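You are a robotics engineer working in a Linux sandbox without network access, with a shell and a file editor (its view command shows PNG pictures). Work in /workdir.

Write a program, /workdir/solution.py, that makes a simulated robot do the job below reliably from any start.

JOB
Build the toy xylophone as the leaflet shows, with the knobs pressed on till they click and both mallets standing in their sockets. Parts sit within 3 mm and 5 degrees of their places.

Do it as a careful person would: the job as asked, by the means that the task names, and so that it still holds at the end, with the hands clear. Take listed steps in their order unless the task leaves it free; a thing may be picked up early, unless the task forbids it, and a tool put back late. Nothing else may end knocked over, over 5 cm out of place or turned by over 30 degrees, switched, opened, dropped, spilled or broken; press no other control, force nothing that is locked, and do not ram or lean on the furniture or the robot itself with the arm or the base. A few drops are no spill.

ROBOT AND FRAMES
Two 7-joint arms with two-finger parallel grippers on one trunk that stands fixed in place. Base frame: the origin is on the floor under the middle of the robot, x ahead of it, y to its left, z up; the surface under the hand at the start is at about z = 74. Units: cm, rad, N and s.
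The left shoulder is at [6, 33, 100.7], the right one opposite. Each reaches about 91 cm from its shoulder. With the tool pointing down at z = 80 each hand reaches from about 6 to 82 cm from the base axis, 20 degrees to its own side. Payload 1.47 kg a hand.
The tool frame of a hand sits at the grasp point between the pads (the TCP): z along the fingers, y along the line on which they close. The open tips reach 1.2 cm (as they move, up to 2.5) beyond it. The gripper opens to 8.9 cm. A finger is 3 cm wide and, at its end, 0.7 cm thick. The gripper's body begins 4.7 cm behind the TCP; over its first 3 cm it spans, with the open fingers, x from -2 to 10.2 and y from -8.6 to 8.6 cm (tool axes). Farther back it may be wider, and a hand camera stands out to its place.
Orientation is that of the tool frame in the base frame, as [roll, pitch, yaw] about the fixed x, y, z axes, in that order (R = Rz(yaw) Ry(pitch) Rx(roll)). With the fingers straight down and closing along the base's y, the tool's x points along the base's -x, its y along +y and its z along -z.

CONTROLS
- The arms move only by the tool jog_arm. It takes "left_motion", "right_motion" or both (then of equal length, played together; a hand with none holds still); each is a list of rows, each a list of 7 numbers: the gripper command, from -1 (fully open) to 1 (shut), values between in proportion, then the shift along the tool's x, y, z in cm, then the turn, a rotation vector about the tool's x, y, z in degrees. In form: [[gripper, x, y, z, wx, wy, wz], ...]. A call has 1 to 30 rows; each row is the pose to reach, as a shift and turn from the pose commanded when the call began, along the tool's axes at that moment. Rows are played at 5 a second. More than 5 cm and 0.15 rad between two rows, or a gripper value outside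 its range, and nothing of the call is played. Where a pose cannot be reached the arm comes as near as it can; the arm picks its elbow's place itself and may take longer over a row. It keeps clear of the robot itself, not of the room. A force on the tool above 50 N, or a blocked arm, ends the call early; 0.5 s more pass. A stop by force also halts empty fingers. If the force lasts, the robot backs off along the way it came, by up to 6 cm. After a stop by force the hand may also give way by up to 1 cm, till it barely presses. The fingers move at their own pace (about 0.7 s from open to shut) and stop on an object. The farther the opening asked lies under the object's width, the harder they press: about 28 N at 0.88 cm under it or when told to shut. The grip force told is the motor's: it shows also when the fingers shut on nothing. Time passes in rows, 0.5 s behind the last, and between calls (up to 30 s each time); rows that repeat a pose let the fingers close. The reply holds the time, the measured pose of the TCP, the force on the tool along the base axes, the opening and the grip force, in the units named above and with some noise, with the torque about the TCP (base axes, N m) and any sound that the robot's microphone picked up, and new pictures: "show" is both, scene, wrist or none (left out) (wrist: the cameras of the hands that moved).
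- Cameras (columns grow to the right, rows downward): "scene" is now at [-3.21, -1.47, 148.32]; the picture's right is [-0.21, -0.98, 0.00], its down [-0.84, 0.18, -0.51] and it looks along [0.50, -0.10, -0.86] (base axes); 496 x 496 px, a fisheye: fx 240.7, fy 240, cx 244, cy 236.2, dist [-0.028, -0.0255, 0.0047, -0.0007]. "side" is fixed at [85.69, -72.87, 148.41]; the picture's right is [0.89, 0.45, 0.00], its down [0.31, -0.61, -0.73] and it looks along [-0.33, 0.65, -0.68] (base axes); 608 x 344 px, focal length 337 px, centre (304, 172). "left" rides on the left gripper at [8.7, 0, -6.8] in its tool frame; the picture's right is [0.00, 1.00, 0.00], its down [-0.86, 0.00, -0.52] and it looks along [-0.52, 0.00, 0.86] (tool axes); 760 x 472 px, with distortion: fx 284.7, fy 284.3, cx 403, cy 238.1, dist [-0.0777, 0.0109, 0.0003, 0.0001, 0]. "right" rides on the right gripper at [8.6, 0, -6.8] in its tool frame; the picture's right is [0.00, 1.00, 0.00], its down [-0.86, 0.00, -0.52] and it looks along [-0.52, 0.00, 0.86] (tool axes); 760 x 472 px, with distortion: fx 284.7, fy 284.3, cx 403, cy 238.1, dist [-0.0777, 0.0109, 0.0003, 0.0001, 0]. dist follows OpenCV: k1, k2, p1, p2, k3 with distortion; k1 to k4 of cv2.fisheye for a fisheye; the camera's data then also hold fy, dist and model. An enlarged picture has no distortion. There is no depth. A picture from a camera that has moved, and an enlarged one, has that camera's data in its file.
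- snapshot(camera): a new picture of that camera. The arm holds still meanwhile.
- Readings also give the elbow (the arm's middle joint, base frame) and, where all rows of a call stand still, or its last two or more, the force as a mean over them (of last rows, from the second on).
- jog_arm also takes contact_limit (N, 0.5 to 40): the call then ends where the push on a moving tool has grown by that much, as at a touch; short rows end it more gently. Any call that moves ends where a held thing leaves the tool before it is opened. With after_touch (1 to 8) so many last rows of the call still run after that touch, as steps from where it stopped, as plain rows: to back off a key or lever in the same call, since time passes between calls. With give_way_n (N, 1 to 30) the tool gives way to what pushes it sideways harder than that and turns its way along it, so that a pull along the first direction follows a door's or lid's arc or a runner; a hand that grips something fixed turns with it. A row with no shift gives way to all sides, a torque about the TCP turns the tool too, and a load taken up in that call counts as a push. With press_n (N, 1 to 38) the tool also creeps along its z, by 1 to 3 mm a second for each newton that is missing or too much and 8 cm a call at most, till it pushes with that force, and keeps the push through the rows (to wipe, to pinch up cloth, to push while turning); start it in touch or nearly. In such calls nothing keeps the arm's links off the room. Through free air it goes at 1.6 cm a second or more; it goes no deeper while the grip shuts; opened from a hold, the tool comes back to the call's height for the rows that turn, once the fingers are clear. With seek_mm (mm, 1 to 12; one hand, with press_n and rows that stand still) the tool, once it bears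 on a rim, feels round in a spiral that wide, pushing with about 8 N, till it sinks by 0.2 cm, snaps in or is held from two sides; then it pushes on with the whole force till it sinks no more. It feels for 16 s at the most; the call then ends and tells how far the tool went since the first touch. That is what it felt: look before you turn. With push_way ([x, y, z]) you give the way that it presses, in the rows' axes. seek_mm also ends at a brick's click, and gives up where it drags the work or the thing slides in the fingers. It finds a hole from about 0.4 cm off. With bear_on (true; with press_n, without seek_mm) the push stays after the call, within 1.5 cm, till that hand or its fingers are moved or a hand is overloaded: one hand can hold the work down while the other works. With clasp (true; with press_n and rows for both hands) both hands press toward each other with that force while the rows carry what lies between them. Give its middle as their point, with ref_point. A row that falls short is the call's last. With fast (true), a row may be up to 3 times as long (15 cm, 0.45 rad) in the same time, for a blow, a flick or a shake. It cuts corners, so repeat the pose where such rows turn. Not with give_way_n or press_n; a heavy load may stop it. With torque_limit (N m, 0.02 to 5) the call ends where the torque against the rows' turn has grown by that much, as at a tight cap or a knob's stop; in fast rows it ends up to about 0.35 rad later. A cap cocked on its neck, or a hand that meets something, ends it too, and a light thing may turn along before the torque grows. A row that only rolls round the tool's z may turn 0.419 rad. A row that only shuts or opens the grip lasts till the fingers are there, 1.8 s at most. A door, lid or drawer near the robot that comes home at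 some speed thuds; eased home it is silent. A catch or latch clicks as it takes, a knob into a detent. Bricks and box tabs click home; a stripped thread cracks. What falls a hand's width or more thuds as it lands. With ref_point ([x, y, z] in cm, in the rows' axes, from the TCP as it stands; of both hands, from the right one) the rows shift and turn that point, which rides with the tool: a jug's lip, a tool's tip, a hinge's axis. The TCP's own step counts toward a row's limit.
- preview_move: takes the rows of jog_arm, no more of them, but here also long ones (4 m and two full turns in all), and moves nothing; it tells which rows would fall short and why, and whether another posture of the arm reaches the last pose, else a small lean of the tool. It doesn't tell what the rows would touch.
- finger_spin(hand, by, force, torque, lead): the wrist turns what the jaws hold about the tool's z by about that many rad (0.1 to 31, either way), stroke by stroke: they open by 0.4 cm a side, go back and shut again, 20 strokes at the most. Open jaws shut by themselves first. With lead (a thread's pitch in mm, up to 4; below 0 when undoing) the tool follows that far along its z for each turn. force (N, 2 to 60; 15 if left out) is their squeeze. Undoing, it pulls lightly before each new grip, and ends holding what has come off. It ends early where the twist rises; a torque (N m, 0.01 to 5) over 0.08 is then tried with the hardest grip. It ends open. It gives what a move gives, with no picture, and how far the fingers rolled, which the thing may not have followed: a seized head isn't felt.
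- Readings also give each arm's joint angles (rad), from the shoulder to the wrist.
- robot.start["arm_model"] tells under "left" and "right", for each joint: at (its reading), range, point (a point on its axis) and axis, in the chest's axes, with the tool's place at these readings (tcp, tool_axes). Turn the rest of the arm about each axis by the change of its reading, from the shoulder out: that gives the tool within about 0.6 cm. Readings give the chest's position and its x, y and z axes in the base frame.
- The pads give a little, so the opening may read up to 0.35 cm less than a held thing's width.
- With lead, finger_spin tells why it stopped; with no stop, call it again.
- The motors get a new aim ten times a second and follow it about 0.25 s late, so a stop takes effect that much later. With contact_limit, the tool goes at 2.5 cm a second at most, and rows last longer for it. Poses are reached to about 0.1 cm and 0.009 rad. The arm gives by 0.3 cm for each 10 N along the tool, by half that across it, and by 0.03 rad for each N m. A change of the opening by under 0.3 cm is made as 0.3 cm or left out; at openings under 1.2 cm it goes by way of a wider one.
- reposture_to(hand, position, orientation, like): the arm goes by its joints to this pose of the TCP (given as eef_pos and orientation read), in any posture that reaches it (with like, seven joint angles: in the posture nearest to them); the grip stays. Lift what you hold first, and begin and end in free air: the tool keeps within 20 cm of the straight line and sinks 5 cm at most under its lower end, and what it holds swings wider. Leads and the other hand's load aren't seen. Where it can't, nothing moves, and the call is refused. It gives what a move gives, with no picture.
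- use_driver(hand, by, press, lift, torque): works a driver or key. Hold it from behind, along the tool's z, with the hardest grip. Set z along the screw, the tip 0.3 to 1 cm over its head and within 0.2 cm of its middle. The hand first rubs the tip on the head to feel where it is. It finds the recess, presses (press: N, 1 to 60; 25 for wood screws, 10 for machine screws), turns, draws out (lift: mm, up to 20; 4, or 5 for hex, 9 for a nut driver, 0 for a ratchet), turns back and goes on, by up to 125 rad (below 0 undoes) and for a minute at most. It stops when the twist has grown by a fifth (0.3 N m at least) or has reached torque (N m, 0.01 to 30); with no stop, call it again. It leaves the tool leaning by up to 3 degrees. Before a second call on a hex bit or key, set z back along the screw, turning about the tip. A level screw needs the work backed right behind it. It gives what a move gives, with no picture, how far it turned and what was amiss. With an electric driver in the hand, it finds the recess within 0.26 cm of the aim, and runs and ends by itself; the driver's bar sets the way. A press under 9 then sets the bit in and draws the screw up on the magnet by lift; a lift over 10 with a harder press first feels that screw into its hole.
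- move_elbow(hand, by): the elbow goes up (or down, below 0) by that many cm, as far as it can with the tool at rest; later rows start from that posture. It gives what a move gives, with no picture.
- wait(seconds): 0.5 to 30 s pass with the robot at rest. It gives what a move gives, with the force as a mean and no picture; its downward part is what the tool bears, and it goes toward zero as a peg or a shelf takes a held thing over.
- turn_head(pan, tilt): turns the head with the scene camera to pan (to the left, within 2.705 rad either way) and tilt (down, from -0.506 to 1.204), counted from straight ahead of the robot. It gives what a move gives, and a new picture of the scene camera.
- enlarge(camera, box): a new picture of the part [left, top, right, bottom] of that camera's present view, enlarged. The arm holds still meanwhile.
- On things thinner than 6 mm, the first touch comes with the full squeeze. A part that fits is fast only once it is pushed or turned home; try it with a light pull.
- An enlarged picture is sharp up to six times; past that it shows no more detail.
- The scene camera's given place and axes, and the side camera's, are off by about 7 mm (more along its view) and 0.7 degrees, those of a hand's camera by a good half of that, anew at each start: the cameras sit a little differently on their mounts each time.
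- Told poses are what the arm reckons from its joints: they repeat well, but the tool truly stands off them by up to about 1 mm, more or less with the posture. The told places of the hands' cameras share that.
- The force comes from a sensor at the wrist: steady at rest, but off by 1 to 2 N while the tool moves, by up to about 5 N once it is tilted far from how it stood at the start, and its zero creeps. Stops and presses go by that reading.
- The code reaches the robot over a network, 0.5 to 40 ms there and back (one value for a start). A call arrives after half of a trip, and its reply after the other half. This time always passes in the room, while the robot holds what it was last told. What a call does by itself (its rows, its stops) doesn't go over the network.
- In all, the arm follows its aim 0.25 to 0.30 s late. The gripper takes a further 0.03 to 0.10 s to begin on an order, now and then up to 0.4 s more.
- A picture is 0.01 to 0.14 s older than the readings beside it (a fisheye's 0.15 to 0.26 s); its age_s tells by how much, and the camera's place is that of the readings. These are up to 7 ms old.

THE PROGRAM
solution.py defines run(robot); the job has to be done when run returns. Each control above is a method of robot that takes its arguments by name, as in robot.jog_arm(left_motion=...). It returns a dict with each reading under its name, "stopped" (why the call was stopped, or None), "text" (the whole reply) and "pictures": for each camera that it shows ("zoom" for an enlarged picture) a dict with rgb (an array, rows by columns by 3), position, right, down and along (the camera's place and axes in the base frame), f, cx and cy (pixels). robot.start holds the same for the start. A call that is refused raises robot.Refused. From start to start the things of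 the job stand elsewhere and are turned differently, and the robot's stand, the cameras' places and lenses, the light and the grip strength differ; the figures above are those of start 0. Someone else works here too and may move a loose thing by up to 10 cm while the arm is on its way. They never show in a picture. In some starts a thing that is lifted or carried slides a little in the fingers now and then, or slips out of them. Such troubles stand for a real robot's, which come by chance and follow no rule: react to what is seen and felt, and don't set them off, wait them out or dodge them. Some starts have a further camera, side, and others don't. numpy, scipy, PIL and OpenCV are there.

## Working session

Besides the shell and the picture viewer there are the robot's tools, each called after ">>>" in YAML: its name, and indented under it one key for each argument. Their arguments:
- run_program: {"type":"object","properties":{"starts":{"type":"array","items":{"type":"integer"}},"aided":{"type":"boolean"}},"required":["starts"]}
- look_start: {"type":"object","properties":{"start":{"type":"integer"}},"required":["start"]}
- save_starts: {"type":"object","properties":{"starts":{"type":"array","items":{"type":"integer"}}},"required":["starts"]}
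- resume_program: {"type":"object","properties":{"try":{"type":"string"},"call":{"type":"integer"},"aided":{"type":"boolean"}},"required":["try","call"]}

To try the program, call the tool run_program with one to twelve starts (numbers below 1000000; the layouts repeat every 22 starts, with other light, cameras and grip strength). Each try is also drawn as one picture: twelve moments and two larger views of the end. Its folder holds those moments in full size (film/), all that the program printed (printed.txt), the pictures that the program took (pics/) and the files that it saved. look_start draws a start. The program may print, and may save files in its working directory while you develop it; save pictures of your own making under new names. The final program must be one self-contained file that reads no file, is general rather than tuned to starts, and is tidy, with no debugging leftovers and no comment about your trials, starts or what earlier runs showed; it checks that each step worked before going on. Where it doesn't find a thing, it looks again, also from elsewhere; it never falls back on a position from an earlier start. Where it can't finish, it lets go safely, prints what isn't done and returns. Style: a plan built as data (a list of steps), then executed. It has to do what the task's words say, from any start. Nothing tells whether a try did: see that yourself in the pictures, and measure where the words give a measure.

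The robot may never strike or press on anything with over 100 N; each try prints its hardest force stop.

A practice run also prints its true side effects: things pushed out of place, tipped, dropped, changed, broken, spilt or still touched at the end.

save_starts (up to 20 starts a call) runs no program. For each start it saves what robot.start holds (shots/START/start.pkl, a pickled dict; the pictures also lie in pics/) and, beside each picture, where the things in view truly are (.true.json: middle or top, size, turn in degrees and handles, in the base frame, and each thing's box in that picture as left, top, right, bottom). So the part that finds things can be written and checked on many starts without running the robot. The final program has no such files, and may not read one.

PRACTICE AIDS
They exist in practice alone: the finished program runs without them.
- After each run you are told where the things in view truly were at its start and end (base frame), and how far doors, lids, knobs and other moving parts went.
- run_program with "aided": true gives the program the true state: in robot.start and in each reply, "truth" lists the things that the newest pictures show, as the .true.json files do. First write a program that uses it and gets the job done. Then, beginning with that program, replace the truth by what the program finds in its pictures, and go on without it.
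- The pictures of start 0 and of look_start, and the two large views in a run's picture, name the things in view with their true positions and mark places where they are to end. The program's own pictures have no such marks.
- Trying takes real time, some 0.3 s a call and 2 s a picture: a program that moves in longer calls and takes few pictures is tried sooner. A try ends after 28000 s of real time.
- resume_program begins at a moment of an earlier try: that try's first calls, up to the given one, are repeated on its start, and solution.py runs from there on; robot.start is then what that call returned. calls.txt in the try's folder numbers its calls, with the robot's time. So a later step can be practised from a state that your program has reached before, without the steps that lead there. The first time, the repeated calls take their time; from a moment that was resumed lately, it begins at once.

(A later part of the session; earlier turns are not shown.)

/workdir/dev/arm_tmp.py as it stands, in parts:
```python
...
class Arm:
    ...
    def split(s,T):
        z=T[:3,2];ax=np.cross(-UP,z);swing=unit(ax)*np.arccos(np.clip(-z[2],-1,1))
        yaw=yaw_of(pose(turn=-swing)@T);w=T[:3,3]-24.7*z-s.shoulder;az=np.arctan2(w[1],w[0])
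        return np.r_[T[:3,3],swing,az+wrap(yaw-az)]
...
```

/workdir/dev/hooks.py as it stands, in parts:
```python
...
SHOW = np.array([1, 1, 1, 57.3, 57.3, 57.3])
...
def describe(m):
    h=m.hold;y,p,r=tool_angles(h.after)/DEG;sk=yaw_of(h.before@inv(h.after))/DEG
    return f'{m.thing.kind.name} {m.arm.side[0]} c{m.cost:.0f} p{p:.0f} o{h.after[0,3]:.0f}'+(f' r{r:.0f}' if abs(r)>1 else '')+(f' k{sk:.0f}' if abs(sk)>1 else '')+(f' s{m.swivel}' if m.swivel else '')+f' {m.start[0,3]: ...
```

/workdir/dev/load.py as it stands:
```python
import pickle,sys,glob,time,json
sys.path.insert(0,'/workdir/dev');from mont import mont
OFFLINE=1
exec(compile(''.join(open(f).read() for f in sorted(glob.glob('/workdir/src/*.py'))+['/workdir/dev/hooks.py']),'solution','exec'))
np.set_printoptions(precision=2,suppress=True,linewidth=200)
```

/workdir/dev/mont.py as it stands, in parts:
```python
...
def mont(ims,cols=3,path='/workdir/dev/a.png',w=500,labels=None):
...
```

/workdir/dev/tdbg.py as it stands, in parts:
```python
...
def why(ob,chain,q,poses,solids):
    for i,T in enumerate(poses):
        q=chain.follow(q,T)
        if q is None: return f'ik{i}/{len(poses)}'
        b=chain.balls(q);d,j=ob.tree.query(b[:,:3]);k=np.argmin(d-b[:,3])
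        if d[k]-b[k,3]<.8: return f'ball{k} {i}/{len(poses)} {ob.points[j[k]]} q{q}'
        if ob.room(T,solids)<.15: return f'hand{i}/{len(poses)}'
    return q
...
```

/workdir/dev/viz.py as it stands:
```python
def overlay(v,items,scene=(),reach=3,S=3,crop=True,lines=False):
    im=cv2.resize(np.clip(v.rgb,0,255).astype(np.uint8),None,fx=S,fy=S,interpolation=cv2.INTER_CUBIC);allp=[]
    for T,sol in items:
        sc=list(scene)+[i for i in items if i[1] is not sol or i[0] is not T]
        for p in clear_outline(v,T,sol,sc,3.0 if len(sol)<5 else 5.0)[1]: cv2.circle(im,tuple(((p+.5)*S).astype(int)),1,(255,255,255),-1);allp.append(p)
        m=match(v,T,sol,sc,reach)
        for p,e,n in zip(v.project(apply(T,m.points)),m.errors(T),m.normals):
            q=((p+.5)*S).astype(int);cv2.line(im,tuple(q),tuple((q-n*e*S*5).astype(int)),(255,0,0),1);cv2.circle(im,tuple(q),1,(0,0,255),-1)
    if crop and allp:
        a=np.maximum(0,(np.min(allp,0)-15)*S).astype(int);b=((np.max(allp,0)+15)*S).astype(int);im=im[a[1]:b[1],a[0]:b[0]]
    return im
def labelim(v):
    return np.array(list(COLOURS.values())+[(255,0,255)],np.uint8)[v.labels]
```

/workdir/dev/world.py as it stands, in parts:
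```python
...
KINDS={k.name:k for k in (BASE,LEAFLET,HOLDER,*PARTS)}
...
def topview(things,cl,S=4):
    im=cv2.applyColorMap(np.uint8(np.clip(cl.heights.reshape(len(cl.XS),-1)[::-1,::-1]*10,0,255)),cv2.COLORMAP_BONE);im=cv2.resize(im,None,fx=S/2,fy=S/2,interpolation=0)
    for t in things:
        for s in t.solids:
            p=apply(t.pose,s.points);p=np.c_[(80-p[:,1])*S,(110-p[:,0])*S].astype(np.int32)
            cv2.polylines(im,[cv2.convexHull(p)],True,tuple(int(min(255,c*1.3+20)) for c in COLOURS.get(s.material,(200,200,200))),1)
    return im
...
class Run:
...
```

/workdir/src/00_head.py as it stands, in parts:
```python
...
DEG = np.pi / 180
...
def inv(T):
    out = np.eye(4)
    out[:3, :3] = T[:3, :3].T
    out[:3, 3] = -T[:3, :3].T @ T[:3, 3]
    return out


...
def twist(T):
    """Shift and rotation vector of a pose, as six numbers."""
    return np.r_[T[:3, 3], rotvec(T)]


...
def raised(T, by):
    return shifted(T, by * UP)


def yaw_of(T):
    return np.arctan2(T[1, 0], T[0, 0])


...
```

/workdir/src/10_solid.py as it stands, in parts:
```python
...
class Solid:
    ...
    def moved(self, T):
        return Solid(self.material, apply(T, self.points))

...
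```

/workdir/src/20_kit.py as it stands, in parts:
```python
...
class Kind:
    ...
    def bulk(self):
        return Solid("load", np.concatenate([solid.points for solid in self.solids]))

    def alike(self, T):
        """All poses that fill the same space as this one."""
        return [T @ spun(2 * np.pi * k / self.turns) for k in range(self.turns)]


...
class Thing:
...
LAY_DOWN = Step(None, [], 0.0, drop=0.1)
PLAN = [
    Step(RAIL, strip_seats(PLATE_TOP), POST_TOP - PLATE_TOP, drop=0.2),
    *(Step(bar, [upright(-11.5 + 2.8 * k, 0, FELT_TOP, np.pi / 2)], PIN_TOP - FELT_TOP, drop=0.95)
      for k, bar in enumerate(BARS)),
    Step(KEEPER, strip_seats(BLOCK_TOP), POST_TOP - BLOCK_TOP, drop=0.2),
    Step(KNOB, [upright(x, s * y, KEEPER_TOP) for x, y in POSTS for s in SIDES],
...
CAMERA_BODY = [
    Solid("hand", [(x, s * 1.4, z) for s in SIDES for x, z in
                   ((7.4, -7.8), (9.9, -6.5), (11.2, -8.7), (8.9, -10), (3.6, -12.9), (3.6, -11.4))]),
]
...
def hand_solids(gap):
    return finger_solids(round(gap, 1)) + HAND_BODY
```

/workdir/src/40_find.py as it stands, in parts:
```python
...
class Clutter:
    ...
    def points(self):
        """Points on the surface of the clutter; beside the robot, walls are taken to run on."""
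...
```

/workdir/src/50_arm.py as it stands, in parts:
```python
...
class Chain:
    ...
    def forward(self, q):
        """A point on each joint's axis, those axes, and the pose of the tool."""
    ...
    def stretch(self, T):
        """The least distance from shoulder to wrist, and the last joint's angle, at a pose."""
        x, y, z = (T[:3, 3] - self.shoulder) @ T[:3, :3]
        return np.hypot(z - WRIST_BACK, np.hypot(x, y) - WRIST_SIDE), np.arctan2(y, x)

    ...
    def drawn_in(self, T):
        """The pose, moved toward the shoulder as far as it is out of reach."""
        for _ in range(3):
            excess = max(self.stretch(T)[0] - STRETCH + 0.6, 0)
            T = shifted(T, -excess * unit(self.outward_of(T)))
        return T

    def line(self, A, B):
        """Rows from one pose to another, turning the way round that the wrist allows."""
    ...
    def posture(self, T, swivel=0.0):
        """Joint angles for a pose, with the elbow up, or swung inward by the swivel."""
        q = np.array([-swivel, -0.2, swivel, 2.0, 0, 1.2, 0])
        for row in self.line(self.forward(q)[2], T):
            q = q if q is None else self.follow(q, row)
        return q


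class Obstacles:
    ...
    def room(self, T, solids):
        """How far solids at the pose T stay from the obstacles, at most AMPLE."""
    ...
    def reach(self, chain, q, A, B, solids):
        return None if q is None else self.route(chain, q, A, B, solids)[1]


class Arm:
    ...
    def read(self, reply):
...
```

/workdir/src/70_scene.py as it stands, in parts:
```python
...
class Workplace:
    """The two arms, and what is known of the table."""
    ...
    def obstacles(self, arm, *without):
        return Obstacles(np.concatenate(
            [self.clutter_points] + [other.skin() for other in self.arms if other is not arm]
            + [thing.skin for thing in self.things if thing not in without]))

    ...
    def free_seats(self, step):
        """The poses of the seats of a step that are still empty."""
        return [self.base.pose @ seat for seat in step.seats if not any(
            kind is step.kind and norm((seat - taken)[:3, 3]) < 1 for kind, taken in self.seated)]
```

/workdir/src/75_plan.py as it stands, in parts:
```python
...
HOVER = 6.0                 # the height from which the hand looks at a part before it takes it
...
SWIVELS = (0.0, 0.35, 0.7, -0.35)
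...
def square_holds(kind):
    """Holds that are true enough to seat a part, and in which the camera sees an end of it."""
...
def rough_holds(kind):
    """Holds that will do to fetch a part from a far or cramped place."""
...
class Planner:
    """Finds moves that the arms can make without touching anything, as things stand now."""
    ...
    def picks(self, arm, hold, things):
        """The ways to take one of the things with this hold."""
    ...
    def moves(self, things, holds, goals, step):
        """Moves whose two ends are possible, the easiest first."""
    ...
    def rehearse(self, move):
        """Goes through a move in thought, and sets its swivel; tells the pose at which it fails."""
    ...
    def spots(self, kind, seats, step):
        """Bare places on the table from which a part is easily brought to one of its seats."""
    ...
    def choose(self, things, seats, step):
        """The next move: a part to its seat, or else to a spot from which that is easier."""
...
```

```bash
cd /workdir && for s in 0 6 10 14 9; do echo "== $s"; grep -n -B4 -A2 -E "TROUBLE the fingers" runs/013_start$s/log.txt | cut -c1-210 | head -24; done; echo; tail -12 runs/013_start9/log.txt | cut -c1-250
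```

```text
== 0
23-[163|c72|s25]  seated 0.92 [ 0.07 -0.02  0.15  0.35 -0.53 -0.02] base 0.94 [-0.    0.01  0.04  0.07  0.01 -0.02]
24-[168|c74|s25] MOVE red bar l c1 p0 o-0 40,19 >56,2
25-[174|c77|s26]  at pick 0.88 [-0.04 -0.08  0.02  0.01 -0.05 -0.09] [0.02 0.01]
26-[179|c80|s26]  gap 0.0 [ 0.  -0.3  0.1]
27:[179|c80|s26] TROUBLE the fingers do not hold the red bar
28-[227|c105|s36] stock [] [('red bar', array([49.7, 18.8]))]
29-[227|c105|s36] MOVE red bar l c1 p0 o-0 50,19 >56,2
== 6
117-[478|c256|s71] MOVE keeper strip r c2 p0 o4 65,-11 >57,-6
118-[485|c259|s72]  at pick 0.98 [ 0.06 -0.05  0.04 -0.06  0.    0.  ] [0.01 0.02]
119-[490|c262|s72]  gap 1.4 [0.  0.1 0.4]
120-[491|c263|s72]   ! right stopped in row 5 (right hand): the held thing left the tool; the commanded pose is now the measured one [] [-0.2  0.2 -0.1]
121:[492|c264|s73] TROUBLE the fingers do not hold the keeper strip
122-[540|c289|s83] stock [] []
123-[540|c289|s83] MOVE keeper strip r c2 p0 o4 65,-11 >57,-6
== 10
52-[260|c126|s39]  lower 0.0 [0.2 0.2 0. ]
53-[263|c129|s40]  seated 0.9 [ 0.09 -0.01  0.24 -0.01 -2.23 -0.08] base 0.83 [ 0.04  0.04  0.    0.02  0.05 -0.03]
54-[267|c131|s40] MOVE green bar l c7 p20 o-2 82,39 >50,8
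55-[275|c134|s41]  at pick 0.91 [ 0.05 -0.02  0.05 -0.01  0.   -0.07] [0.01 0.01]
56:[279|c136|s41] TROUBLE the fingers met something beside the green bar
57-[329|c161|s51] stock [] [('green bar', array([81.2, 33.3]))]
58-[329|c161|s51] MOVE green bar l c7 p20 o-2 81,33 >50,8
--
81-[429|c211|s63]  seated 0.88 [ 0.03  0.    0.13 -0.33 -1.87 -0.04] base 0.86 [ 0.03 -0.02  0.04 -0.25  0.19 -0.03]
82-[436|c213|s63] MOVE blue bar r c15 p20 o0 r-11 k-36 86,-27 LAY >45,-24
83-[444|c216|s64]  at pick 0.92 [ 0.07 -0.03 -0.01 -0.    0.01  0.06] [0.01 0.02]
84-[450|c219|s64]  gap 0.0 [1.6 0.9 3.2]
85:[450|c219|s64] TROUBLE the fingers do not hold the blue bar
86-[500|c244|s74] stock [] [('blue bar', array([ 88., -30.]))]
87-[500|c244|s74] MOVE blue bar r c9 p29 o-2 r-12 88,-30 LAY >45,-24
== 14
66-[290|c150|s46] MOVE teal bar r c6 p20 o-2 80,-46 >54,-4
67-[296|c153|s47]  at pick 0.92 [ 0.05 -0.12  0.   -0.02 -0.02 -0.1 ] [0.01 0.01]
68-[301|c156|s47]  gap 2.39 [0.2 0.1 0. ]
69-[303|c157|s47]   ! right stopped in row 5 (right hand): the held thing left the tool; the commanded pose is now the measured one [] [-0.4 -0.1 -0.2]
70:[304|c158|s48] TROUBLE the fingers do not hold the teal bar
71-[352|c183|s58] stock [] []
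72-[352|c183|s58] MOVE teal bar r c6 p20 o-2 80,-46 >54,-4
== 9
108-[456|c238|s67] MOVE keeper strip l c3 p0 o4 73,13 >51,-0
109-[463|c241|s68]  at pick 0.98 [ 0.07  0.08  0.05 -0.08  0.    0.1 ] [0.01 0.02]
110-[468|c244|s68]  gap 1.41 [ 0.7 -0.2  0.9]
111-[469|c245|s68]   ! left stopped in row 5 (left hand): the held thing left the tool; the commanded pose is now the measured one [] [ 0.1  0.  -0.1]
112:[470|c246|s69] TROUBLE the fingers do not hold the keeper strip
113-[520|c271|s79] stock [] []
114-[520|c271|s79] MOVE keeper strip l c3 p0 o4 73,13 >51,-1
--
125-[601|c312|s94] stock [] []
126-[601|c312|s94] MOVE keeper strip l c2 p0 o4 51,-1 >44,-3
127-[612|c315|s95]  at pick 0.9 [0.14 0.11 0.01 0.01 0.   0.43] [0.01 0.02]
128-[617|c318|s95]  gap 0.0 [ 0.1 -0.8  2.2]
129:[617|c318|s95] TROUBLE the fingers do not hold the keeper strip
130-[666|c343|s105] stock [] []
131-[666|c343|s105] MOVE keeper strip l c2 p0 o4 51,-0 >44,-2
132-[677|c346|s106]  at pick 0.89 [-0.19 -0.16  0.01  0.01  0.    0.08] [0.01 0.02]
133-[682|c349|s106]  gap 0.0 [-0.1 -0.4  2.6]
134:[682|c349|s106] TROUBLE the fingers do not hold the keeper strip
135-[732|c374|s116] stock [] []
136-[732|c374|s116] MOVE keeper strip l c2 p0 o4 51,-1 >44,-3
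137-[744|c377|s117]  at pick 0.89 [-0.02  0.36  0.02  0.01  0.    0.49] [0.01 0.02]
138-[749|c380|s117]  gap 0.0 [-0.4  0.6  2.4]
139:[749|c380|s117] TROUBLE the fingers do not hold the keeper strip

[617|c318|s95]  gap 0.0 [ 0.1 -0.8  2.2]
[617|c318|s95] TROUBLE the fingers do not hold the keeper strip
[666|c343|s105] stock [] []
[666|c343|s105] MOVE keeper strip l c2 p0 o4 51,-0 >44,-2
[677|c346|s106]  at pick 0.89 [-0.19 -0.16  0.01  0.01  0.    0.08] [0.01 0.02]
[682|c349|s106]  gap 0.0 [-0.1 -0.4  2.6]
[682|c349|s106] TROUBLE the fingers do not hold the keeper strip
[732|c374|s116] stock [] []
[732|c374|s116] MOVE keeper strip l c2 p0 o4 51,-1 >44,-3
[744|c377|s117]  at pick 0.89 [-0.02  0.36  0.02  0.01  0.    0.49] [0.01 0.02]
[749|c380|s117]  gap 0.0 [-0.4  0.6  2.4]
[749|c380|s117] TROUBLE the fingers do not hold the keeper strip
```

```bash
cd /workdir
for s in 0 7 6 21 16 1 14; do echo "== $s"; grep -n -B5 -A1 -E "TROUBLE (the .* no clear|no |the base)" runs/013_start$s/log.txt | cut -c1-190 | head -16; done; grep -B4 "left the tool" runs/013_start14/log.txt | tail -5 | cut -c1-200
```

```text
== 0
50-[308|c146|s47]  at pick 0.91 [ 0.09 -0.01  0.02  0.02  0.04 -0.09] [0.01 0.02]
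51-[313|c149|s47]  gap 2.48 [-0.1 -0.8  0.2]
52-[316|c151|s48]  held 0.86 [ 0.01  0.02 -0.   -0.02  0.02  6.59] loose 0.89 [ 0.04  0.07 -0.08 -1.99  0.06  6.51] true [ 0.02  0.02 -0.03] t1
53-[331|c157|s48]   ! left  ['left hand out of reach, approached as far as the arm can: row 1'] [-0.8 -0.6  0.2]
54-[331|c157|s48] elbow [ 3.02 -0.83 -2.81  1.48  0.57  1.02 -1.74]
55:[331|c157|s48] TROUBLE the left arm finds no clear way
56-[385|c183|s58] stock [] []
== 7
95-[382|c201|s60]  at pick 0.86 [-0.02  0.02 -0.05 -0.05 -0.02 -0.1 ] [0.01 0.02]
96-[387|c204|s60]  gap 2.47 [ 0.3 -0.6  0.3]
97-[390|c206|s61]  held 0.46 [ 0.01  0.07 -0.    0.01 -0.01 -0.79] loose 0.79 [-0.09  0.12 -0.25  0.78  1.06 -0.15] true [ 0.03 -0.12 -0.07] t0
98-[391|c207|s61]   ! left  ['left hand out of reach, approached as far as the arm can: row 1'] [ 0.1 -0.7  0. ]
99-[391|c207|s61] elbow [-0.12  0.89  0.06  1.16 -0.08  0.91 -1.44]
100:[391|c207|s61] TROUBLE the left arm finds no clear way
101-[393|c208|s61]   ! left  ['left hand out of reach, approached as far as the arm can: row 1'] [ 0.1 -0.6  0. ]
== 6
123-[540|c289|s83] MOVE keeper strip r c2 p0 o4 65,-11 >57,-6
124-[552|c292|s84]  at pick 0.98 [ 0.17  0.17  0.02 -0.02  0.   -0.  ] [0.01 0.02]
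125-[556|c295|s84]  gap 1.4 [-0.1  0.1  0.4]
126-[559|c297|s85]  held 0.86 [ 0.05 -0.07  0.    0.    0.03  0.4 ] loose 0.85 [ 0.05 -0.07  0.09  0.18  0.68  0.46] true [ 0.12 -0.01  0.03] t0
127-[562|c299|s86]  held 0.92 [ 0.05 -0.07  0.    0.   -0.01  0.43] loose 0.91 [ 0.05 -0.07  0.05  0.18  0.09  0.44] true [ 0.16  0.01 -0.02] t0 base 0.58 [0.22 0.24 0.14]
128:[562|c299|s86] TROUBLE the base is not where it was
129-[590|c314|s91]   ! left  ['left hand out of reach, approached as far as the arm can: row 1'] [ 0.7  0.1 -0.7]
== 21
== 16
98-[423|c215|s62]    misfit 0.08 height 4.64
99-[425|c217|s63]  held 0.8 [ 0.11  0.09 -0.01 -0.   -0.07  0.01] loose 0.81 [ 0.1   0.08 -0.03 -0.08 -0.26  0.04] true [-0.05  0.05 -0.02] t1 base 0.83 [-0.   -0.   -0.03]
100-[425|c217|s63]    misfit 0.08 height 2.23
101-[428|c219|s63]  lower 0.0 [-0.4 -0.3  0.3]
102-[431|c222|s64]  seated 0.93 [ 0.04 -0.07  0.13 -0.26 -1.33  0.05] base 0.77 [-0.01  0.01 -0.   -0.1  -0.01 -0.1 ]
103:[437|c224|s64] TROUBLE no pink bar was found within reach
104-[482|c246|s74] stock [] []
105:[482|c246|s74] TROUBLE no pink bar was found within reach
106-[531|c268|s84] stock [] []
--
123-[614|c307|s92]  gap 1.4 [-0.3  0.   0.1]
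124-[617|c309|s93]  held 0.84 [-0.04 -0.03  0.    0.   -0.    0.09] loose 0.84 [-0.04 -0.03  0.07 -0.01  0.15  0.08] true [-0.02 -0.06  0.05] t0
125-[624|c311|s94]  held 0.9 [-0.04 -0.03  0.    0.   -0.02 -0.01] loose 0.9 [-0.06 -0.03  0.1  -0.11 -0.11 -0.01] true [-0.05  0.02  0.01] t0 base 0.61 [0.06 0.   0.05]
126-[624|c311|s94]    misfit 0.11 height 4.94
127-[626|c313|s95]  held 0.91 [-0.04 -0.03  0.    0.   -0.02 -0.02] loose 0.9 [-0.05 -0.03  0.11  0.05 -0.12 -0.03] true [-0.03  0.05 -0.05] t0 base 0.58 [0.   0.01 0.05]
128:[626|c313|s95] TROUBLE the base is not where it was
== 1
4-[91|c36|s15] MOVE rail r c3 p0 o4 67,-13 >59,-2
5-[103|c39|s16]  at pick 0.94 [0.01 0.03 0.01 0.04 0.02 0.35] [0.01 0.01]
6-[108|c42|s16]  gap 1.4 [ 0.  -0.1 -0.2]
7-[111|c44|s17]  held 0.86 [ 0.02 -0.06  0.    0.02 -0.03  0.25] loose 0.87 [ 0.02 -0.05  0.02  0.28 -0.03  0.28] true [-0.06  0.08  0.11] t0
8-[114|c46|s18]  held 0.82 [ 0.02 -0.06 -0.    0.01  0.01  0.28] loose 0.81 [ 0.01 -0.04  0.03  0.67  0.17  0.35] true [-0.09  0.01  0.09] t0 base 0.05 [-0.35  0.72  0.  ]
9:[114|c46|s18] TROUBLE the base is not where it was
10-[168|c73|s28] stock [] [('base', array([49. , -3.2]))]
== 14
84-[402|c208|s64]  gap 2.39 [0.1 0.1 0.5]
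85-[405|c210|s65]  held 0.81 [-0.09 -0.08  0.   -0.    0.05 -0.36] loose 0.81 [-0.1  -0.08 -0.02 -0.09  0.28 -0.37] true [-0.11  0.01  0.06] t0
86-[407|c211|s65]   ! right stopped in row 9 (right hand): the held thing left the tool; the commanded pose is now the measured one [] [0.1 0.3 0.5]
87-[407|c211|s65] TROUBLE the right arm was stopped: stopped in row 9 (right hand): the held thing left the tool; the commanded pose is now the measured one
88-[453|c235|s75] stock ['blue bar'] []
89:[453|c235|s75] TROUBLE no blue bar was found within reach
90-[499|c257|s85] stock ['blue bar'] []
91:[499|c257|s85] TROUBLE no blue bar was found within reach
92-[544|c279|s95] stock ['blue bar'] []
93:[544|c279|s95] TROUBLE no blue bar was found within reach
94-[592|c301|s105] stock ['blue bar'] []
95:[592|c301|s105] TROUBLE no blue bar was found within reach
[397|c205|s64]  at pick 0.86 [-0.04 -0.14  0.01 -0.01 -0.07 -0.09] [0.02 0.01]
[402|c208|s64]  gap 2.39 [0.1 0.1 0.5]
[405|c210|s65]  held 0.81 [-0.09 -0.08  0.   -0.    0.05 -0.36] loose 0.81 [-0.1  -0.08 -0.02 -0.09  0.28 -0.37] true [-0.11  0.01  0.06] t0
[407|c211|s65]   ! right stopped in row 9 (right hand): the held thing left the tool; the commanded pose is now the measured one [] [0.1 0.3 0.5]
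[407|c211|s65] TROUBLE the right arm was stopped: stopped in row 9 (right hand): the held thing left the tool; the commanded pose is now the measured one
```

```bash
cd /workdir && cat >> dev/world.py <<'E'
def world_at(R,call):
    st=int(R.path.split('start')[-1])
    class B: start=pickle.load(open(f'/workdir/shots/{st%22}/start.pkl','rb'))
    w=Workplace(B);d=R.d['marks'][max(c for c in R.d['marks'] if c<=call)]
    w.things=[Thing(KINDS[n],T,list(KINDS[n].solids)) for n,T in d['things']];w.base=w.things[0]
    w.seated=[(KINDS[n],s) for n,s in d['seated']]
    for k,s in w.seated: w.base.solids+=[x.moved(s) for x in k.solids]
    w.clutter.heights=d['heights'].astype(float);w.clutter_points=w.clutter.points()
    for a,m,q,T in zip(w.arms,d['mounts'],d['joints'],d['aims']): a.mount=m;a.aim=T;a.joints=q
    return w
E
grep MOVE runs/013_start0/log.txt | sed -n 7,10p; grep MOVE runs/013_start7/log.txt | tail -1; tail -5 runs/013_start7/log.txt | cut -c1-200; sed -n 128,134p runs/013_start6/log.txt | cut -c1-200; tail -7 runs/013_start21/log.txt | cut -c1-200; cat runs/013_start7/calls.txt | sed -n 203,210p | cut -c1-200
cat > /tmp/t.py <<'E'
src=open('/workdir/dev/tdbg.py').read().split("if __name__")[0];exec(src)
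for r,k in (('013_start0',48),('013_start7',61)):
    R=Run(r);h=R.shots[k];w=world_at(R,h['call']);step=next(s for s in PLAN if w.free_seats(s))
    m=Planner(w).choose([t for t in w.things if t.kind is step.kind],w.free_seats(step),step);print(describe(m))
    a=m.arm;ob=w.obstacles(a,m.thing);print('real q',h['q'],'stretch',a.chain.stretch(h['aim']),a.chain.stretch(raised(m.pick,HOVER)),twist(inv(raised(m.pick,HOVER))@h['aim'])*SHOW)
    print(a.chain.limits.T)
    q=ob.reach(a.chain,a.chain.posture(a.rest,m.swivel),a.rest,raised(m.pick,HOVER),hand_solids(m.opening));print('sim q',q)
    load=hand_solids(2.4)+CAMERA_BODY+[m.thing.kind.bulk.moved(inv(m.hold.after))]
    for up in (3,9):
        A=h['aim'];B=raised(m.place,3);st=[A,a.chain.drawn_in(raised(A,up)),raised(B,up),B];poses=[row for x,y in zip(st,st[1:]) for row in a.chain.line(x,y)]
        print(why(ob,a.chain,h['q'],poses,load),ob.room(A,load),ob.room(B,load))
    print(twist(inv(a.chain.forward(h['q'])[2])@h['aim'])*SHOW)
E
python3 /tmp/t.py
```

```text
[385|c183|s58] MOVE yellow bar l c6 p0 o-0 65,12 >50,-0
[422|c202|s63] MOVE green bar l c6 p10 o-0 55,41 >48,-1
[454|c221|s68] MOVE teal bar r c7 p0 o2 52,-45 >46,-3
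[485|c239|s73] MOVE blue bar r c6 p0 o-0 60,-25 >43,-4
[368|c198|s59] MOVE purple bar l c5 p0 o0 r10 78,39 LAY >30,12
[391|c207|s61]   ! left  ['left hand out of reach, approached as far as the arm can: row 1'] [ 0.1 -0.7  0. ]
[391|c207|s61] elbow [-0.12  0.89  0.06  1.16 -0.08  0.91 -1.44]
[391|c207|s61] TROUBLE the left arm finds no clear way
[393|c208|s61]   ! left  ['left hand out of reach, approached as far as the arm can: row 1'] [ 0.1 -0.6  0. ]
[393|c208|s61] elbow [-0.12  0.89  0.06  1.16 -0.08  0.91 -1.44]
[562|c299|s86] TROUBLE the base is not where it was
[590|c314|s91]   ! left  ['left hand out of reach, approached as far as the arm can: row 1'] [ 0.7  0.1 -0.7]
[590|c314|s91] elbow [ 0.49 -0.48  0.13  2.52 -0.39  0.68  0.86]
[485|c252|s71]  held 0.88 [ 0.03  0.02  0.    0.   -0.04  0.18] loose 0.91 [ 0.02  0.02  0.12 -0.02 -1.26  0.21] true [-0.01  0.01 -0.09] t1 base 0.76 [-0.02 -0.01 -0.01]
[485|c252|s71]    misfit 0.09 height 2.69
[489|c254|s71]  lower 0.0 [-0.8 -0.2  1.1]
[492|c257|s72]  seated 0.91 [ 0.03 -0.02  0.66  0.01  0.54 -0.07] base 0.87 [ 0.02  0.   -0.03 -0.01  0.02 -0.12]
[492|c257|s72] TROUBLE the keeper strip does not sit right
[515|c269|s77]   ! left  ['left hand out of reach, approached as far as the arm can: row 1'] [ 0.8 -0.5  0.7]
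[515|c269|s77] elbow [ 0.59 -0.16  0.08  2.23 -0.5   0.69  1.  ]
203 385.9 s jog_arm
204 387.1 s jog_arm
205 388.7 s jog_arm
206 389.6 s jog_arm
207 391.0 s move_elbow
208 392.6 s move_elbow
yellow bar l c8 p39 o-1 r-13 k-12 87,27 LAY >65,12
real q [ 0.29  1.17 -0.24  0.85 -0.5   0.72  1.49] stretch (np.float64(63.04077910207215), np.float64(1.2823370598966954)) (np.float64(62.957459610899726), np.float64(1.28464008931115)) [ 0.03  0.07  0.04 -0.03 -0.02  0.1 ]
[[-3.05 -2.02 -3.05 -0.05 -3.05 -1.66 -3.05]
 [ 3.05  2.06  3.05  3.16  3.05  3.11  3.05]]
sim q [ 0.28  1.16 -0.21  0.87 -0.54  0.72  1.5 ]
ball9 10/20 [ 38.  56. 112.] q[-0.61  0.94  0.87  1.73 -0.7   0.21  0.04] 1.5 1.5
ball9 12/24 [ 36.5  56.  117. ] q[-0.62  0.79  0.9   1.75 -0.45  0.28 -0.1 ] 1.5 1.5
[-0.   -0.1   0.1   0.01 -0.01  0.17]
purple bar l c5 p0 o0 r10 78,39 LAY >30,12
real q [-0.12  0.89  0.06  1.16 -0.08  0.91 -1.44] stretch (np.float64(60.327910008365066), np.float64(-1.474180892522766)) (np.float64(60.352126386866125), np.float64(-1.4717354050927325)) [-0.03  0.01 -0.    0.01  0.07  0.09]
[[-3.05 -2.02 -3.05 -0.05 -3.05 -1.66 -3.05]
 [ 3.05  2.06  3.05  3.16  3.05  3.11  3.05]]
sim q [-0.11  0.9   0.04  1.15 -0.06  0.92 -1.44]
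ball9 0/16 [ 37.5  50.5 121. ] q[-0.12  0.86  0.06  1.13 -0.08  0.98 -1.44] 1.5 1.5
ball9 0/20 [ 37.5  50.5 121. ] q[-0.12  0.86  0.06  1.13 -0.08  0.98 -1.44] 1.5 1.5
[-0.07 -0.01  0.09 -0.07 -0.19 -0.26]
```

```bash
cd /workdir && cat runs/013_start6/printed.txt runs/013_start21/printed.txt | cut -c1-200; cat > /tmp/t.py <<'E'
src=open('/workdir/dev/tdbg.py').read().split("if __name__")[0];exec(src)
for r,k in (('013_start6',91),('013_start21',77)):
    R=Run(r);h=R.shots[k];w=world_at(R,h['call']);a=w.arms[0];b=w.arms[1];b.aim=b.rest;b.joints=b.chain.posture(b.rest)
    ob=w.obstacles(a);print('real q',h['q'],h['aim'][:3,3]);load=hand_solids(0)+CAMERA_BODY
    print(why(ob,a.chain,h['q'],a.chain.line(h['aim'],a.rest),load),ob.room(h['aim'],load),ob.room(a.rest,load),a.chain.posture(a.rest))
    cv2.imwrite(f'/tmp/{r}.png',topview(w.things,w.clutter)[:,:,::-1])
mont([np.array(Image.open(f'/tmp/{r}.png')) for r in ('013_start6','013_start21')],2,w=760)
E
python3 /tmp/t.py
```

```text
[492] the fingers do not hold the keeper strip
[562] the base is not where it was
Stopped: the left arm finds no clear way. Not fitted: keeper strip, knob, mallet
[492] the keeper strip does not sit right
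Stopped: the left arm finds no clear way. Not fitted: keeper strip, knob, mallet
real q [ 0.49 -0.48  0.13  2.52 -0.39  0.68  0.86] [ 43.04  12.   101.77]
ball4 0/6 [  1.  51. 129.] q[ 0.52 -0.53  0.02  2.49 -0.3   0.81  0.7 ] 1.5 1.5 [ 0.   -0.43  0.    2.07  0.    1.49  0.  ]
real q [ 0.59 -0.16  0.08  2.23 -0.5   0.69  1.  ] [ 49.04   5.   101.77]
ball4 4/8 [  2.  51. 129.] q[ 0.55 -0.46 -0.2   2.23 -0.17  1.17  0.41] 1.5 1.5 [ 0.   -0.43  0.    2.07  0.    1.49  0.  ]
```

View /workdir/dev/a.png

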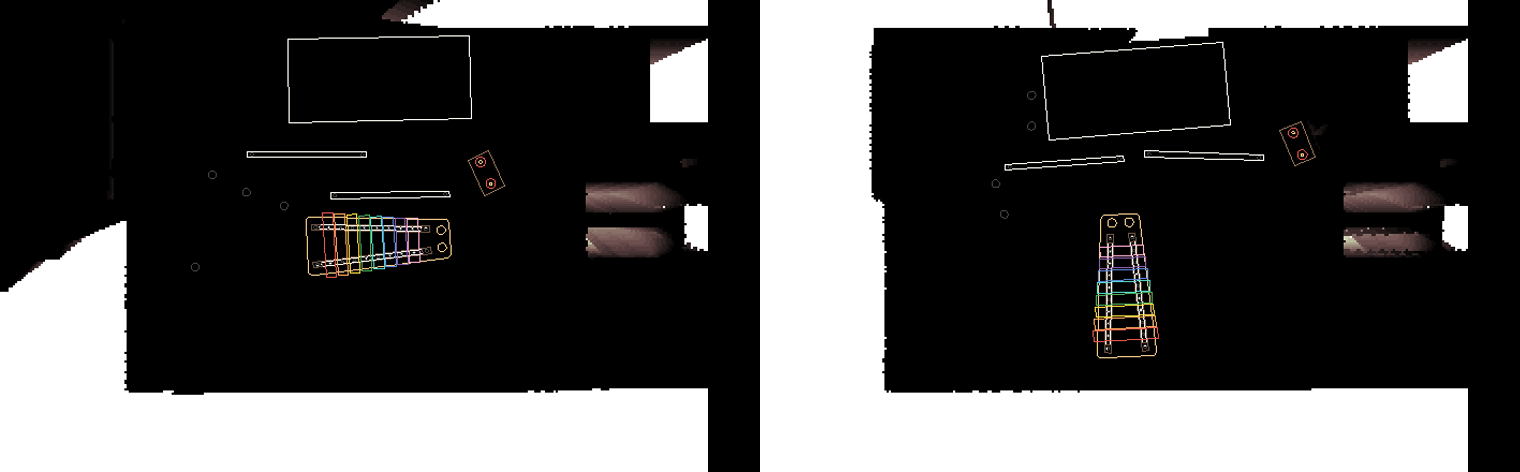

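```bash
cd /workdir && grep -E "MOVE (pink|purple)" runs/013_start16/log.txt; cat > /tmp/t.py <<'E'
src=open('/workdir/dev/tdbg.py').read().split("if __name__")[0];exec(src)
R=Run('013_start16');w=world_at(R,215)
st=PLAN[7];w.things=[t for t in w.things if t.kind is not st.kind];w.base.solids+=[x.moved(st.seats[0]) for x in st.kind.solids]
step=PLAN[8];th=[t for t in w.things if t.kind is step.kind];P=Planner(w);seats=w.free_seats(step);print(th[0].place,yaw_of(th[0].pose)/DEG,seats[0][:3,3])
print('direct',len(P.moves(th,square_holds(step.kind),seats,step)))
sp=P.spots(step.kind,seats,step);print('spots',len(sp))
ms=P.moves(th,rough_holds(step.kind),sp,LAY_DOWN);print(len(ms),[describe(m) for m in ms[:3]])
for a in w.arms: print([round(w.obstacles(a).room(raised(T@h.after,step.drop),hand_solids(3.1)+CAMERA_BODY),2) for h in square_holds(step.kind)[:3] for T in step.kind.alike(seats[0])])
for m in (P.moves(th,square_holds(step.kind),seats,step)[:3]+ms[:3]):
    a=m.arm;ob=w.obstacles(a);b=P.rehearse(m);print(describe(m),None if b is None else b[:3,3])
    for sw in SWIVELS:
        q=a.chain.posture(a.rest,sw);h=raised(m.pick,15)
        print('   ',sw,why(ob,a.chain,q,a.chain.line(a.rest,h)+a.chain.line(h,m.pick),hand_solids(m.opening)+CAMERA_BODY))
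cv2.imwrite('dev/a.png',topview(w.things,w.clutter)[:,:,::-1])
E
python3 /tmp/t.py | cut -c1-200
```

```text
[404|c205|s59] MOVE purple bar l c6 p0 o-0 65,32 >57,-8
[531|c268|s84] MOVE pink bar r c12 p29 o3 r12 k24 72,-46 LAY >35,-18
[570|c282|s86] MOVE pink bar r c6 p0 o-0 35,-18 >57,-11
[ 71.99 -46.19  74.  ] 0.33324219560264623 [ 56.62 -10.6   76.9 ]
direct 0
spots 340
160 ['pink bar r c8 p10 o2 r10 72,-46 LAY >35,-42', 'pink bar r c8 p10 o2 r10 72,-46 LAY >35,-36', 'pink bar r c8 p10 o2 r10 72,-46 LAY >35,-36']
[np.float64(0.23), np.float64(0.23), np.float64(0.18), np.float64(0.19), np.float64(0.21), np.float64(0.21)]
[np.float64(0.23), np.float64(0.23), np.float64(0.18), np.float64(0.19), np.float64(0.21), np.float64(0.21)]
pink bar r c8 p10 o2 r10 s-0.35 72,-46 LAY >35,-42 [ 73.87 -46.58  77.08]
    0.0 [-0.17  0.92 -0.12  1.28  0.41  0.85 -0.49]
    0.35 [-0.36  0.92  0.16  1.3   0.12  0.81 -0.34]
    0.7 [-0.53  0.96  0.4   1.29 -0.15  0.81 -0.2 ]
    -0.35 [ 0.01  0.96 -0.4   1.26  0.69  0.93 -0.61]
pink bar r c8 p10 o2 r10 s-0.35 72,-46 LAY >35,-36 [ 73.87 -46.58  77.08]
    0.0 [-0.17  0.92 -0.12  1.28  0.41  0.85 -0.49]
    0.35 [-0.36  0.92  0.16  1.3   0.12  0.81 -0.34]
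    0.7 [-0.53  0.96  0.4   1.29 -0.15  0.81 -0.2 ]
    -0.35 [ 0.01  0.96 -0.4   1.26  0.69  0.93 -0.61]
pink bar r c8 p10 o2 r10 s-0.35 72,-46 LAY >35,-36 [ 73.87 -46.58  77.08]
    0.0 [-0.17  0.92 -0.12  1.28  0.41  0.85 -0.49]
    0.35 [-0.36  0.92  0.16  1.3   0.12  0.81 -0.34]
    0.7 [-0.53  0.96  0.4   1.29 -0.15  0.81 -0.2 ]
    -0.35 [ 0.01  0.96 -0.4   1.26  0.69  0.93 -0.61]
```

View /workdir/dev/a.png

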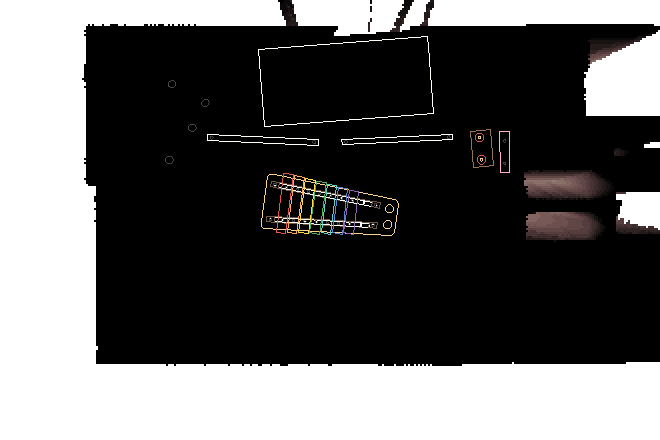

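```bash
cd /workdir && cat > /tmp/t.py <<'E'
src=open('/workdir/dev/tdbg.py').read().split("if __name__")[0];exec(src)
R=Run('013_start16');w=world_at(R,215)
st=PLAN[7];w.things=[t for t in w.things if t.kind is not st.kind];w.base.solids+=[x.moved(st.seats[0]) for x in st.kind.solids]
step=PLAN[8];th=[t for t in w.things if t.kind is step.kind];P=Planner(w);seats=w.free_seats(step)
a=w.arms[1];ob=w.obstacles(a);after=w.obstacles(a,th[0])
ms=sorted([m for h in rough_holds(step.kind) for m in P.picks(a,h,th)],key=lambda m:m.cost)
for m in ms[:12]:
    m.goal=m.start;m.step=LAY_DOWN;wide=hand_solids(m.opening)+CAMERA_BODY;hv=raised(m.pick,HOVER)
    print(describe(m),'load',round(after.room(raised(m.pick,.3),[step.kind.bulk.moved(inv(m.hold.after))]),2),[round(ob.room(raised(m.pick,z),wide),2) for z in (0,1,2,4,6,9,12)])
print(len(ms))
E
python3 /tmp/t.py | cut -c1-200
```

```text
pink bar r c6 p10 o2 r10 72,-46 LAY >72,-46 load 1.5 [np.float64(0.29), np.float64(0.29), np.float64(0.31), np.float64(0.17), np.float64(-0.02), np.float64(0.89), 1.5]
pink bar r c9 p20 o4 r11 k12 72,-46 LAY >72,-46 load 1.5 [np.float64(0.25), np.float64(0.25), np.float64(0.35), np.float64(0.14), np.float64(0.06), np.float64(1.16), 1.5]
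pink bar r c9 p29 o4 r12 k12 72,-46 LAY >72,-46 load 1.5 [np.float64(0.25), np.float64(0.2), np.float64(0.16), np.float64(0.24), np.float64(-0.16), np.float64(0.72), 1.5]
pink bar r c9 p29 o4 r12 72,-46 LAY >72,-46 load 1.5 [np.float64(0.18), np.float64(0.22), np.float64(0.2), np.float64(-0.04), np.float64(0.07), np.float64(0.87), 1.5]
4
```

```bash
cd /workdir && awk '/MOVE orange/{p=1} /MOVE yellow/{p=0} p' runs/013_start19/log.txt | cut -c1-200 | head -24; awk '/\|c497\|/{p=1} /\|c530\|/{p=0} p' runs/013_start19/log.txt | cut -c1-200 | head -12; python3 - <<'E'
import json,glob
for f in sorted(glob.glob('/workdir/shots/3/*.true.json'))[:4]:
    d=json.load(open(f));d=d['things'] if isinstance(d,dict) else d
    print([(t['name'],t['centre'],t['size']) for t in d if t['centre'][1]<-50])
E
```

```text
[203|c94|s30] MOVE orange bar r c6 p0 o-0 43,-31 >40,-12
[209|c97|s31]  at pick 0.87 [ 0.07  0.12  0.04 -0.04 -0.02 -0.01] [0.01 0.02]
[214|c100|s31]  gap 2.41 [ 0.3 -0.3 -0.2]
[216|c102|s32]  held 0.68 [ 0.01  0.    0.    0.   -0.    0.06] loose 0.73 [ 0.01  0.    0.06 -0.41  0.45  0.03] true [-0.08  0.08  0.04] t0
[220|c104|s33]  held 0.78 [0.02 0.   0.   0.   0.   0.02] loose 0.83 [0.03 0.   0.07 0.75 0.09 0.04] true [0.   0.08 0.04] t0 base 0.93 [ 0.05 -0.01  0.02]
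[220|c104|s33]    misfit 0.12 height 4.54
[222|c106|s34]  held 0.62 [0.02 0.01 0.   0.   0.02 0.09] loose 0.78 [ 0.1  -0.04  0.33  0.28 -1.67 -0.25] true [-0.01  0.03  0.07] t0 base 0.92 [ 0.01 -0.02  0.  ]
[222|c106|s34]    misfit 0.15 height 2.6
[224|c108|s35]  held 0.57 [-0.01 -0.01 -0.    0.   -0.03 -0.19] loose 0.77 [ 0.04 -0.03  0.17  0.01 -1.27 -0.19] true [-0.08  0.09 -0.3 ] t2 base 0.94 [0.01 0.01 0.03]
[224|c108|s35]    misfit 0.12 height 2.36
[226|c110|s35]  lower 1.22 [-0.2  0.   0.2]
[228|c112|s36]  held 0.63 [-0.   -0.01  0.    0.   -0.03 -0.09] loose 0.74 [ 0.05 -0.02  0.12  0.22 -0.89 -0.11] true [-0.18  0.08 -0.4 ] t3 base 0.91 [-0.01 -0.    0.03]
[228|c112|s36]    misfit 0.09 height 2.28
[230|c114|s37]  held 0.59 [-0.   -0.03  0.    0.   -0.03 -0.33] loose 0.73 [ 0.05 -0.02  0.14  0.3  -1.01 -0.13] true [-0.17  0.16 -0.5 ] t3 base 0.93 [ 0.01 -0.01  0.05]
[230|c114|s37]    misfit 0.07 height 2.27
[233|c116|s37]  lower 0.36 [ 0.3 -0.1  0.6]
[235|c118|s38]  held 0.71 [-0.   -0.01  0.   -0.   -0.05 -0.1 ] loose 0.74 [ 0.03 -0.01  0.08  0.06 -0.59 -0.07] true [-0.24  0.12 -0.48] t3 base 0.9 [0.01 0.05 0.04]
[235|c118|s38]    misfit 0.1 height 2.24
[237|c120|s39]  held 0.68 [ 0.   -0.    0.    0.   -0.04 -0.08] loose 0.72 [ 0.03 -0.01  0.09  0.13 -0.64 -0.07] true [-0.2   0.15 -0.49] t3 base 0.87 [-0.01  0.    0.07]
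[237|c120|s39]    misfit 0.05 height 2.23
[239|c122|s39]  lower 0.67 [ 0.5 -0.3 -0.1]
[240|c123|s39] TROUBLE the orange bar does not go into its seat
[295|c150|s49] stock [] []
[295|c150|s49] MOVE orange bar r c6 p0 o-0 43,-31 >40,-12
[946|c497|s151] stock [] [('knob', array([ 33.2, -39.4]))]
[946|c497|s151] MOVE knob r c3 p0 o0 33,-39 >41,-19
[955|c500|s152]  at pick 0.82 [-0.04 -0.   -0.    0.   -0.    0.33] [0.04 0.02]
[960|c503|s152]  gap 1.75 [-0.2 -1.  -0.6]
[963|c505|s153]  held 0.45 [-0.19  0.    0.    0.   -0.    0.  ] loose 0.53 [-0.25  0.01 -0.1  -0.03 -5.63 -0.08] true -
[967|c507|s154]  held 0.45 [-0.19  0.    0.    0.   -0.    0.  ] loose 0.42 [-0.15  0.01  0.04  0.11 -3.65 -0.03] true - base 0.75 [0.09 0.21 0.02]
[967|c507|s154]    misfit 0.5 height 3.97
[969|c509|s155]  held 0.3 [ 0.26  0.03 -0.    0.   -0.    0.01] loose 0.38 [ 0.24  0.01 -0.03  0.03 -0.16 -0.03] true - base 0.71 [-0.01  0.03  0.01]
[969|c509|s155]    misfit 0.47 height 1.73
[971|c511|s156]  held 0.3 [ 0.26  0.03 -0.    0.   -0.    0.01] loose 0.38 [ 0.26  0.04 -0.01 -0.02 -0.96 -0.  ] true - base 0.71 [ 0.01 -0.02 -0.  ]
[971|c511|s156]    misfit 0.04 height 1.62
[974|c513|s156]  touch at 0.91
```

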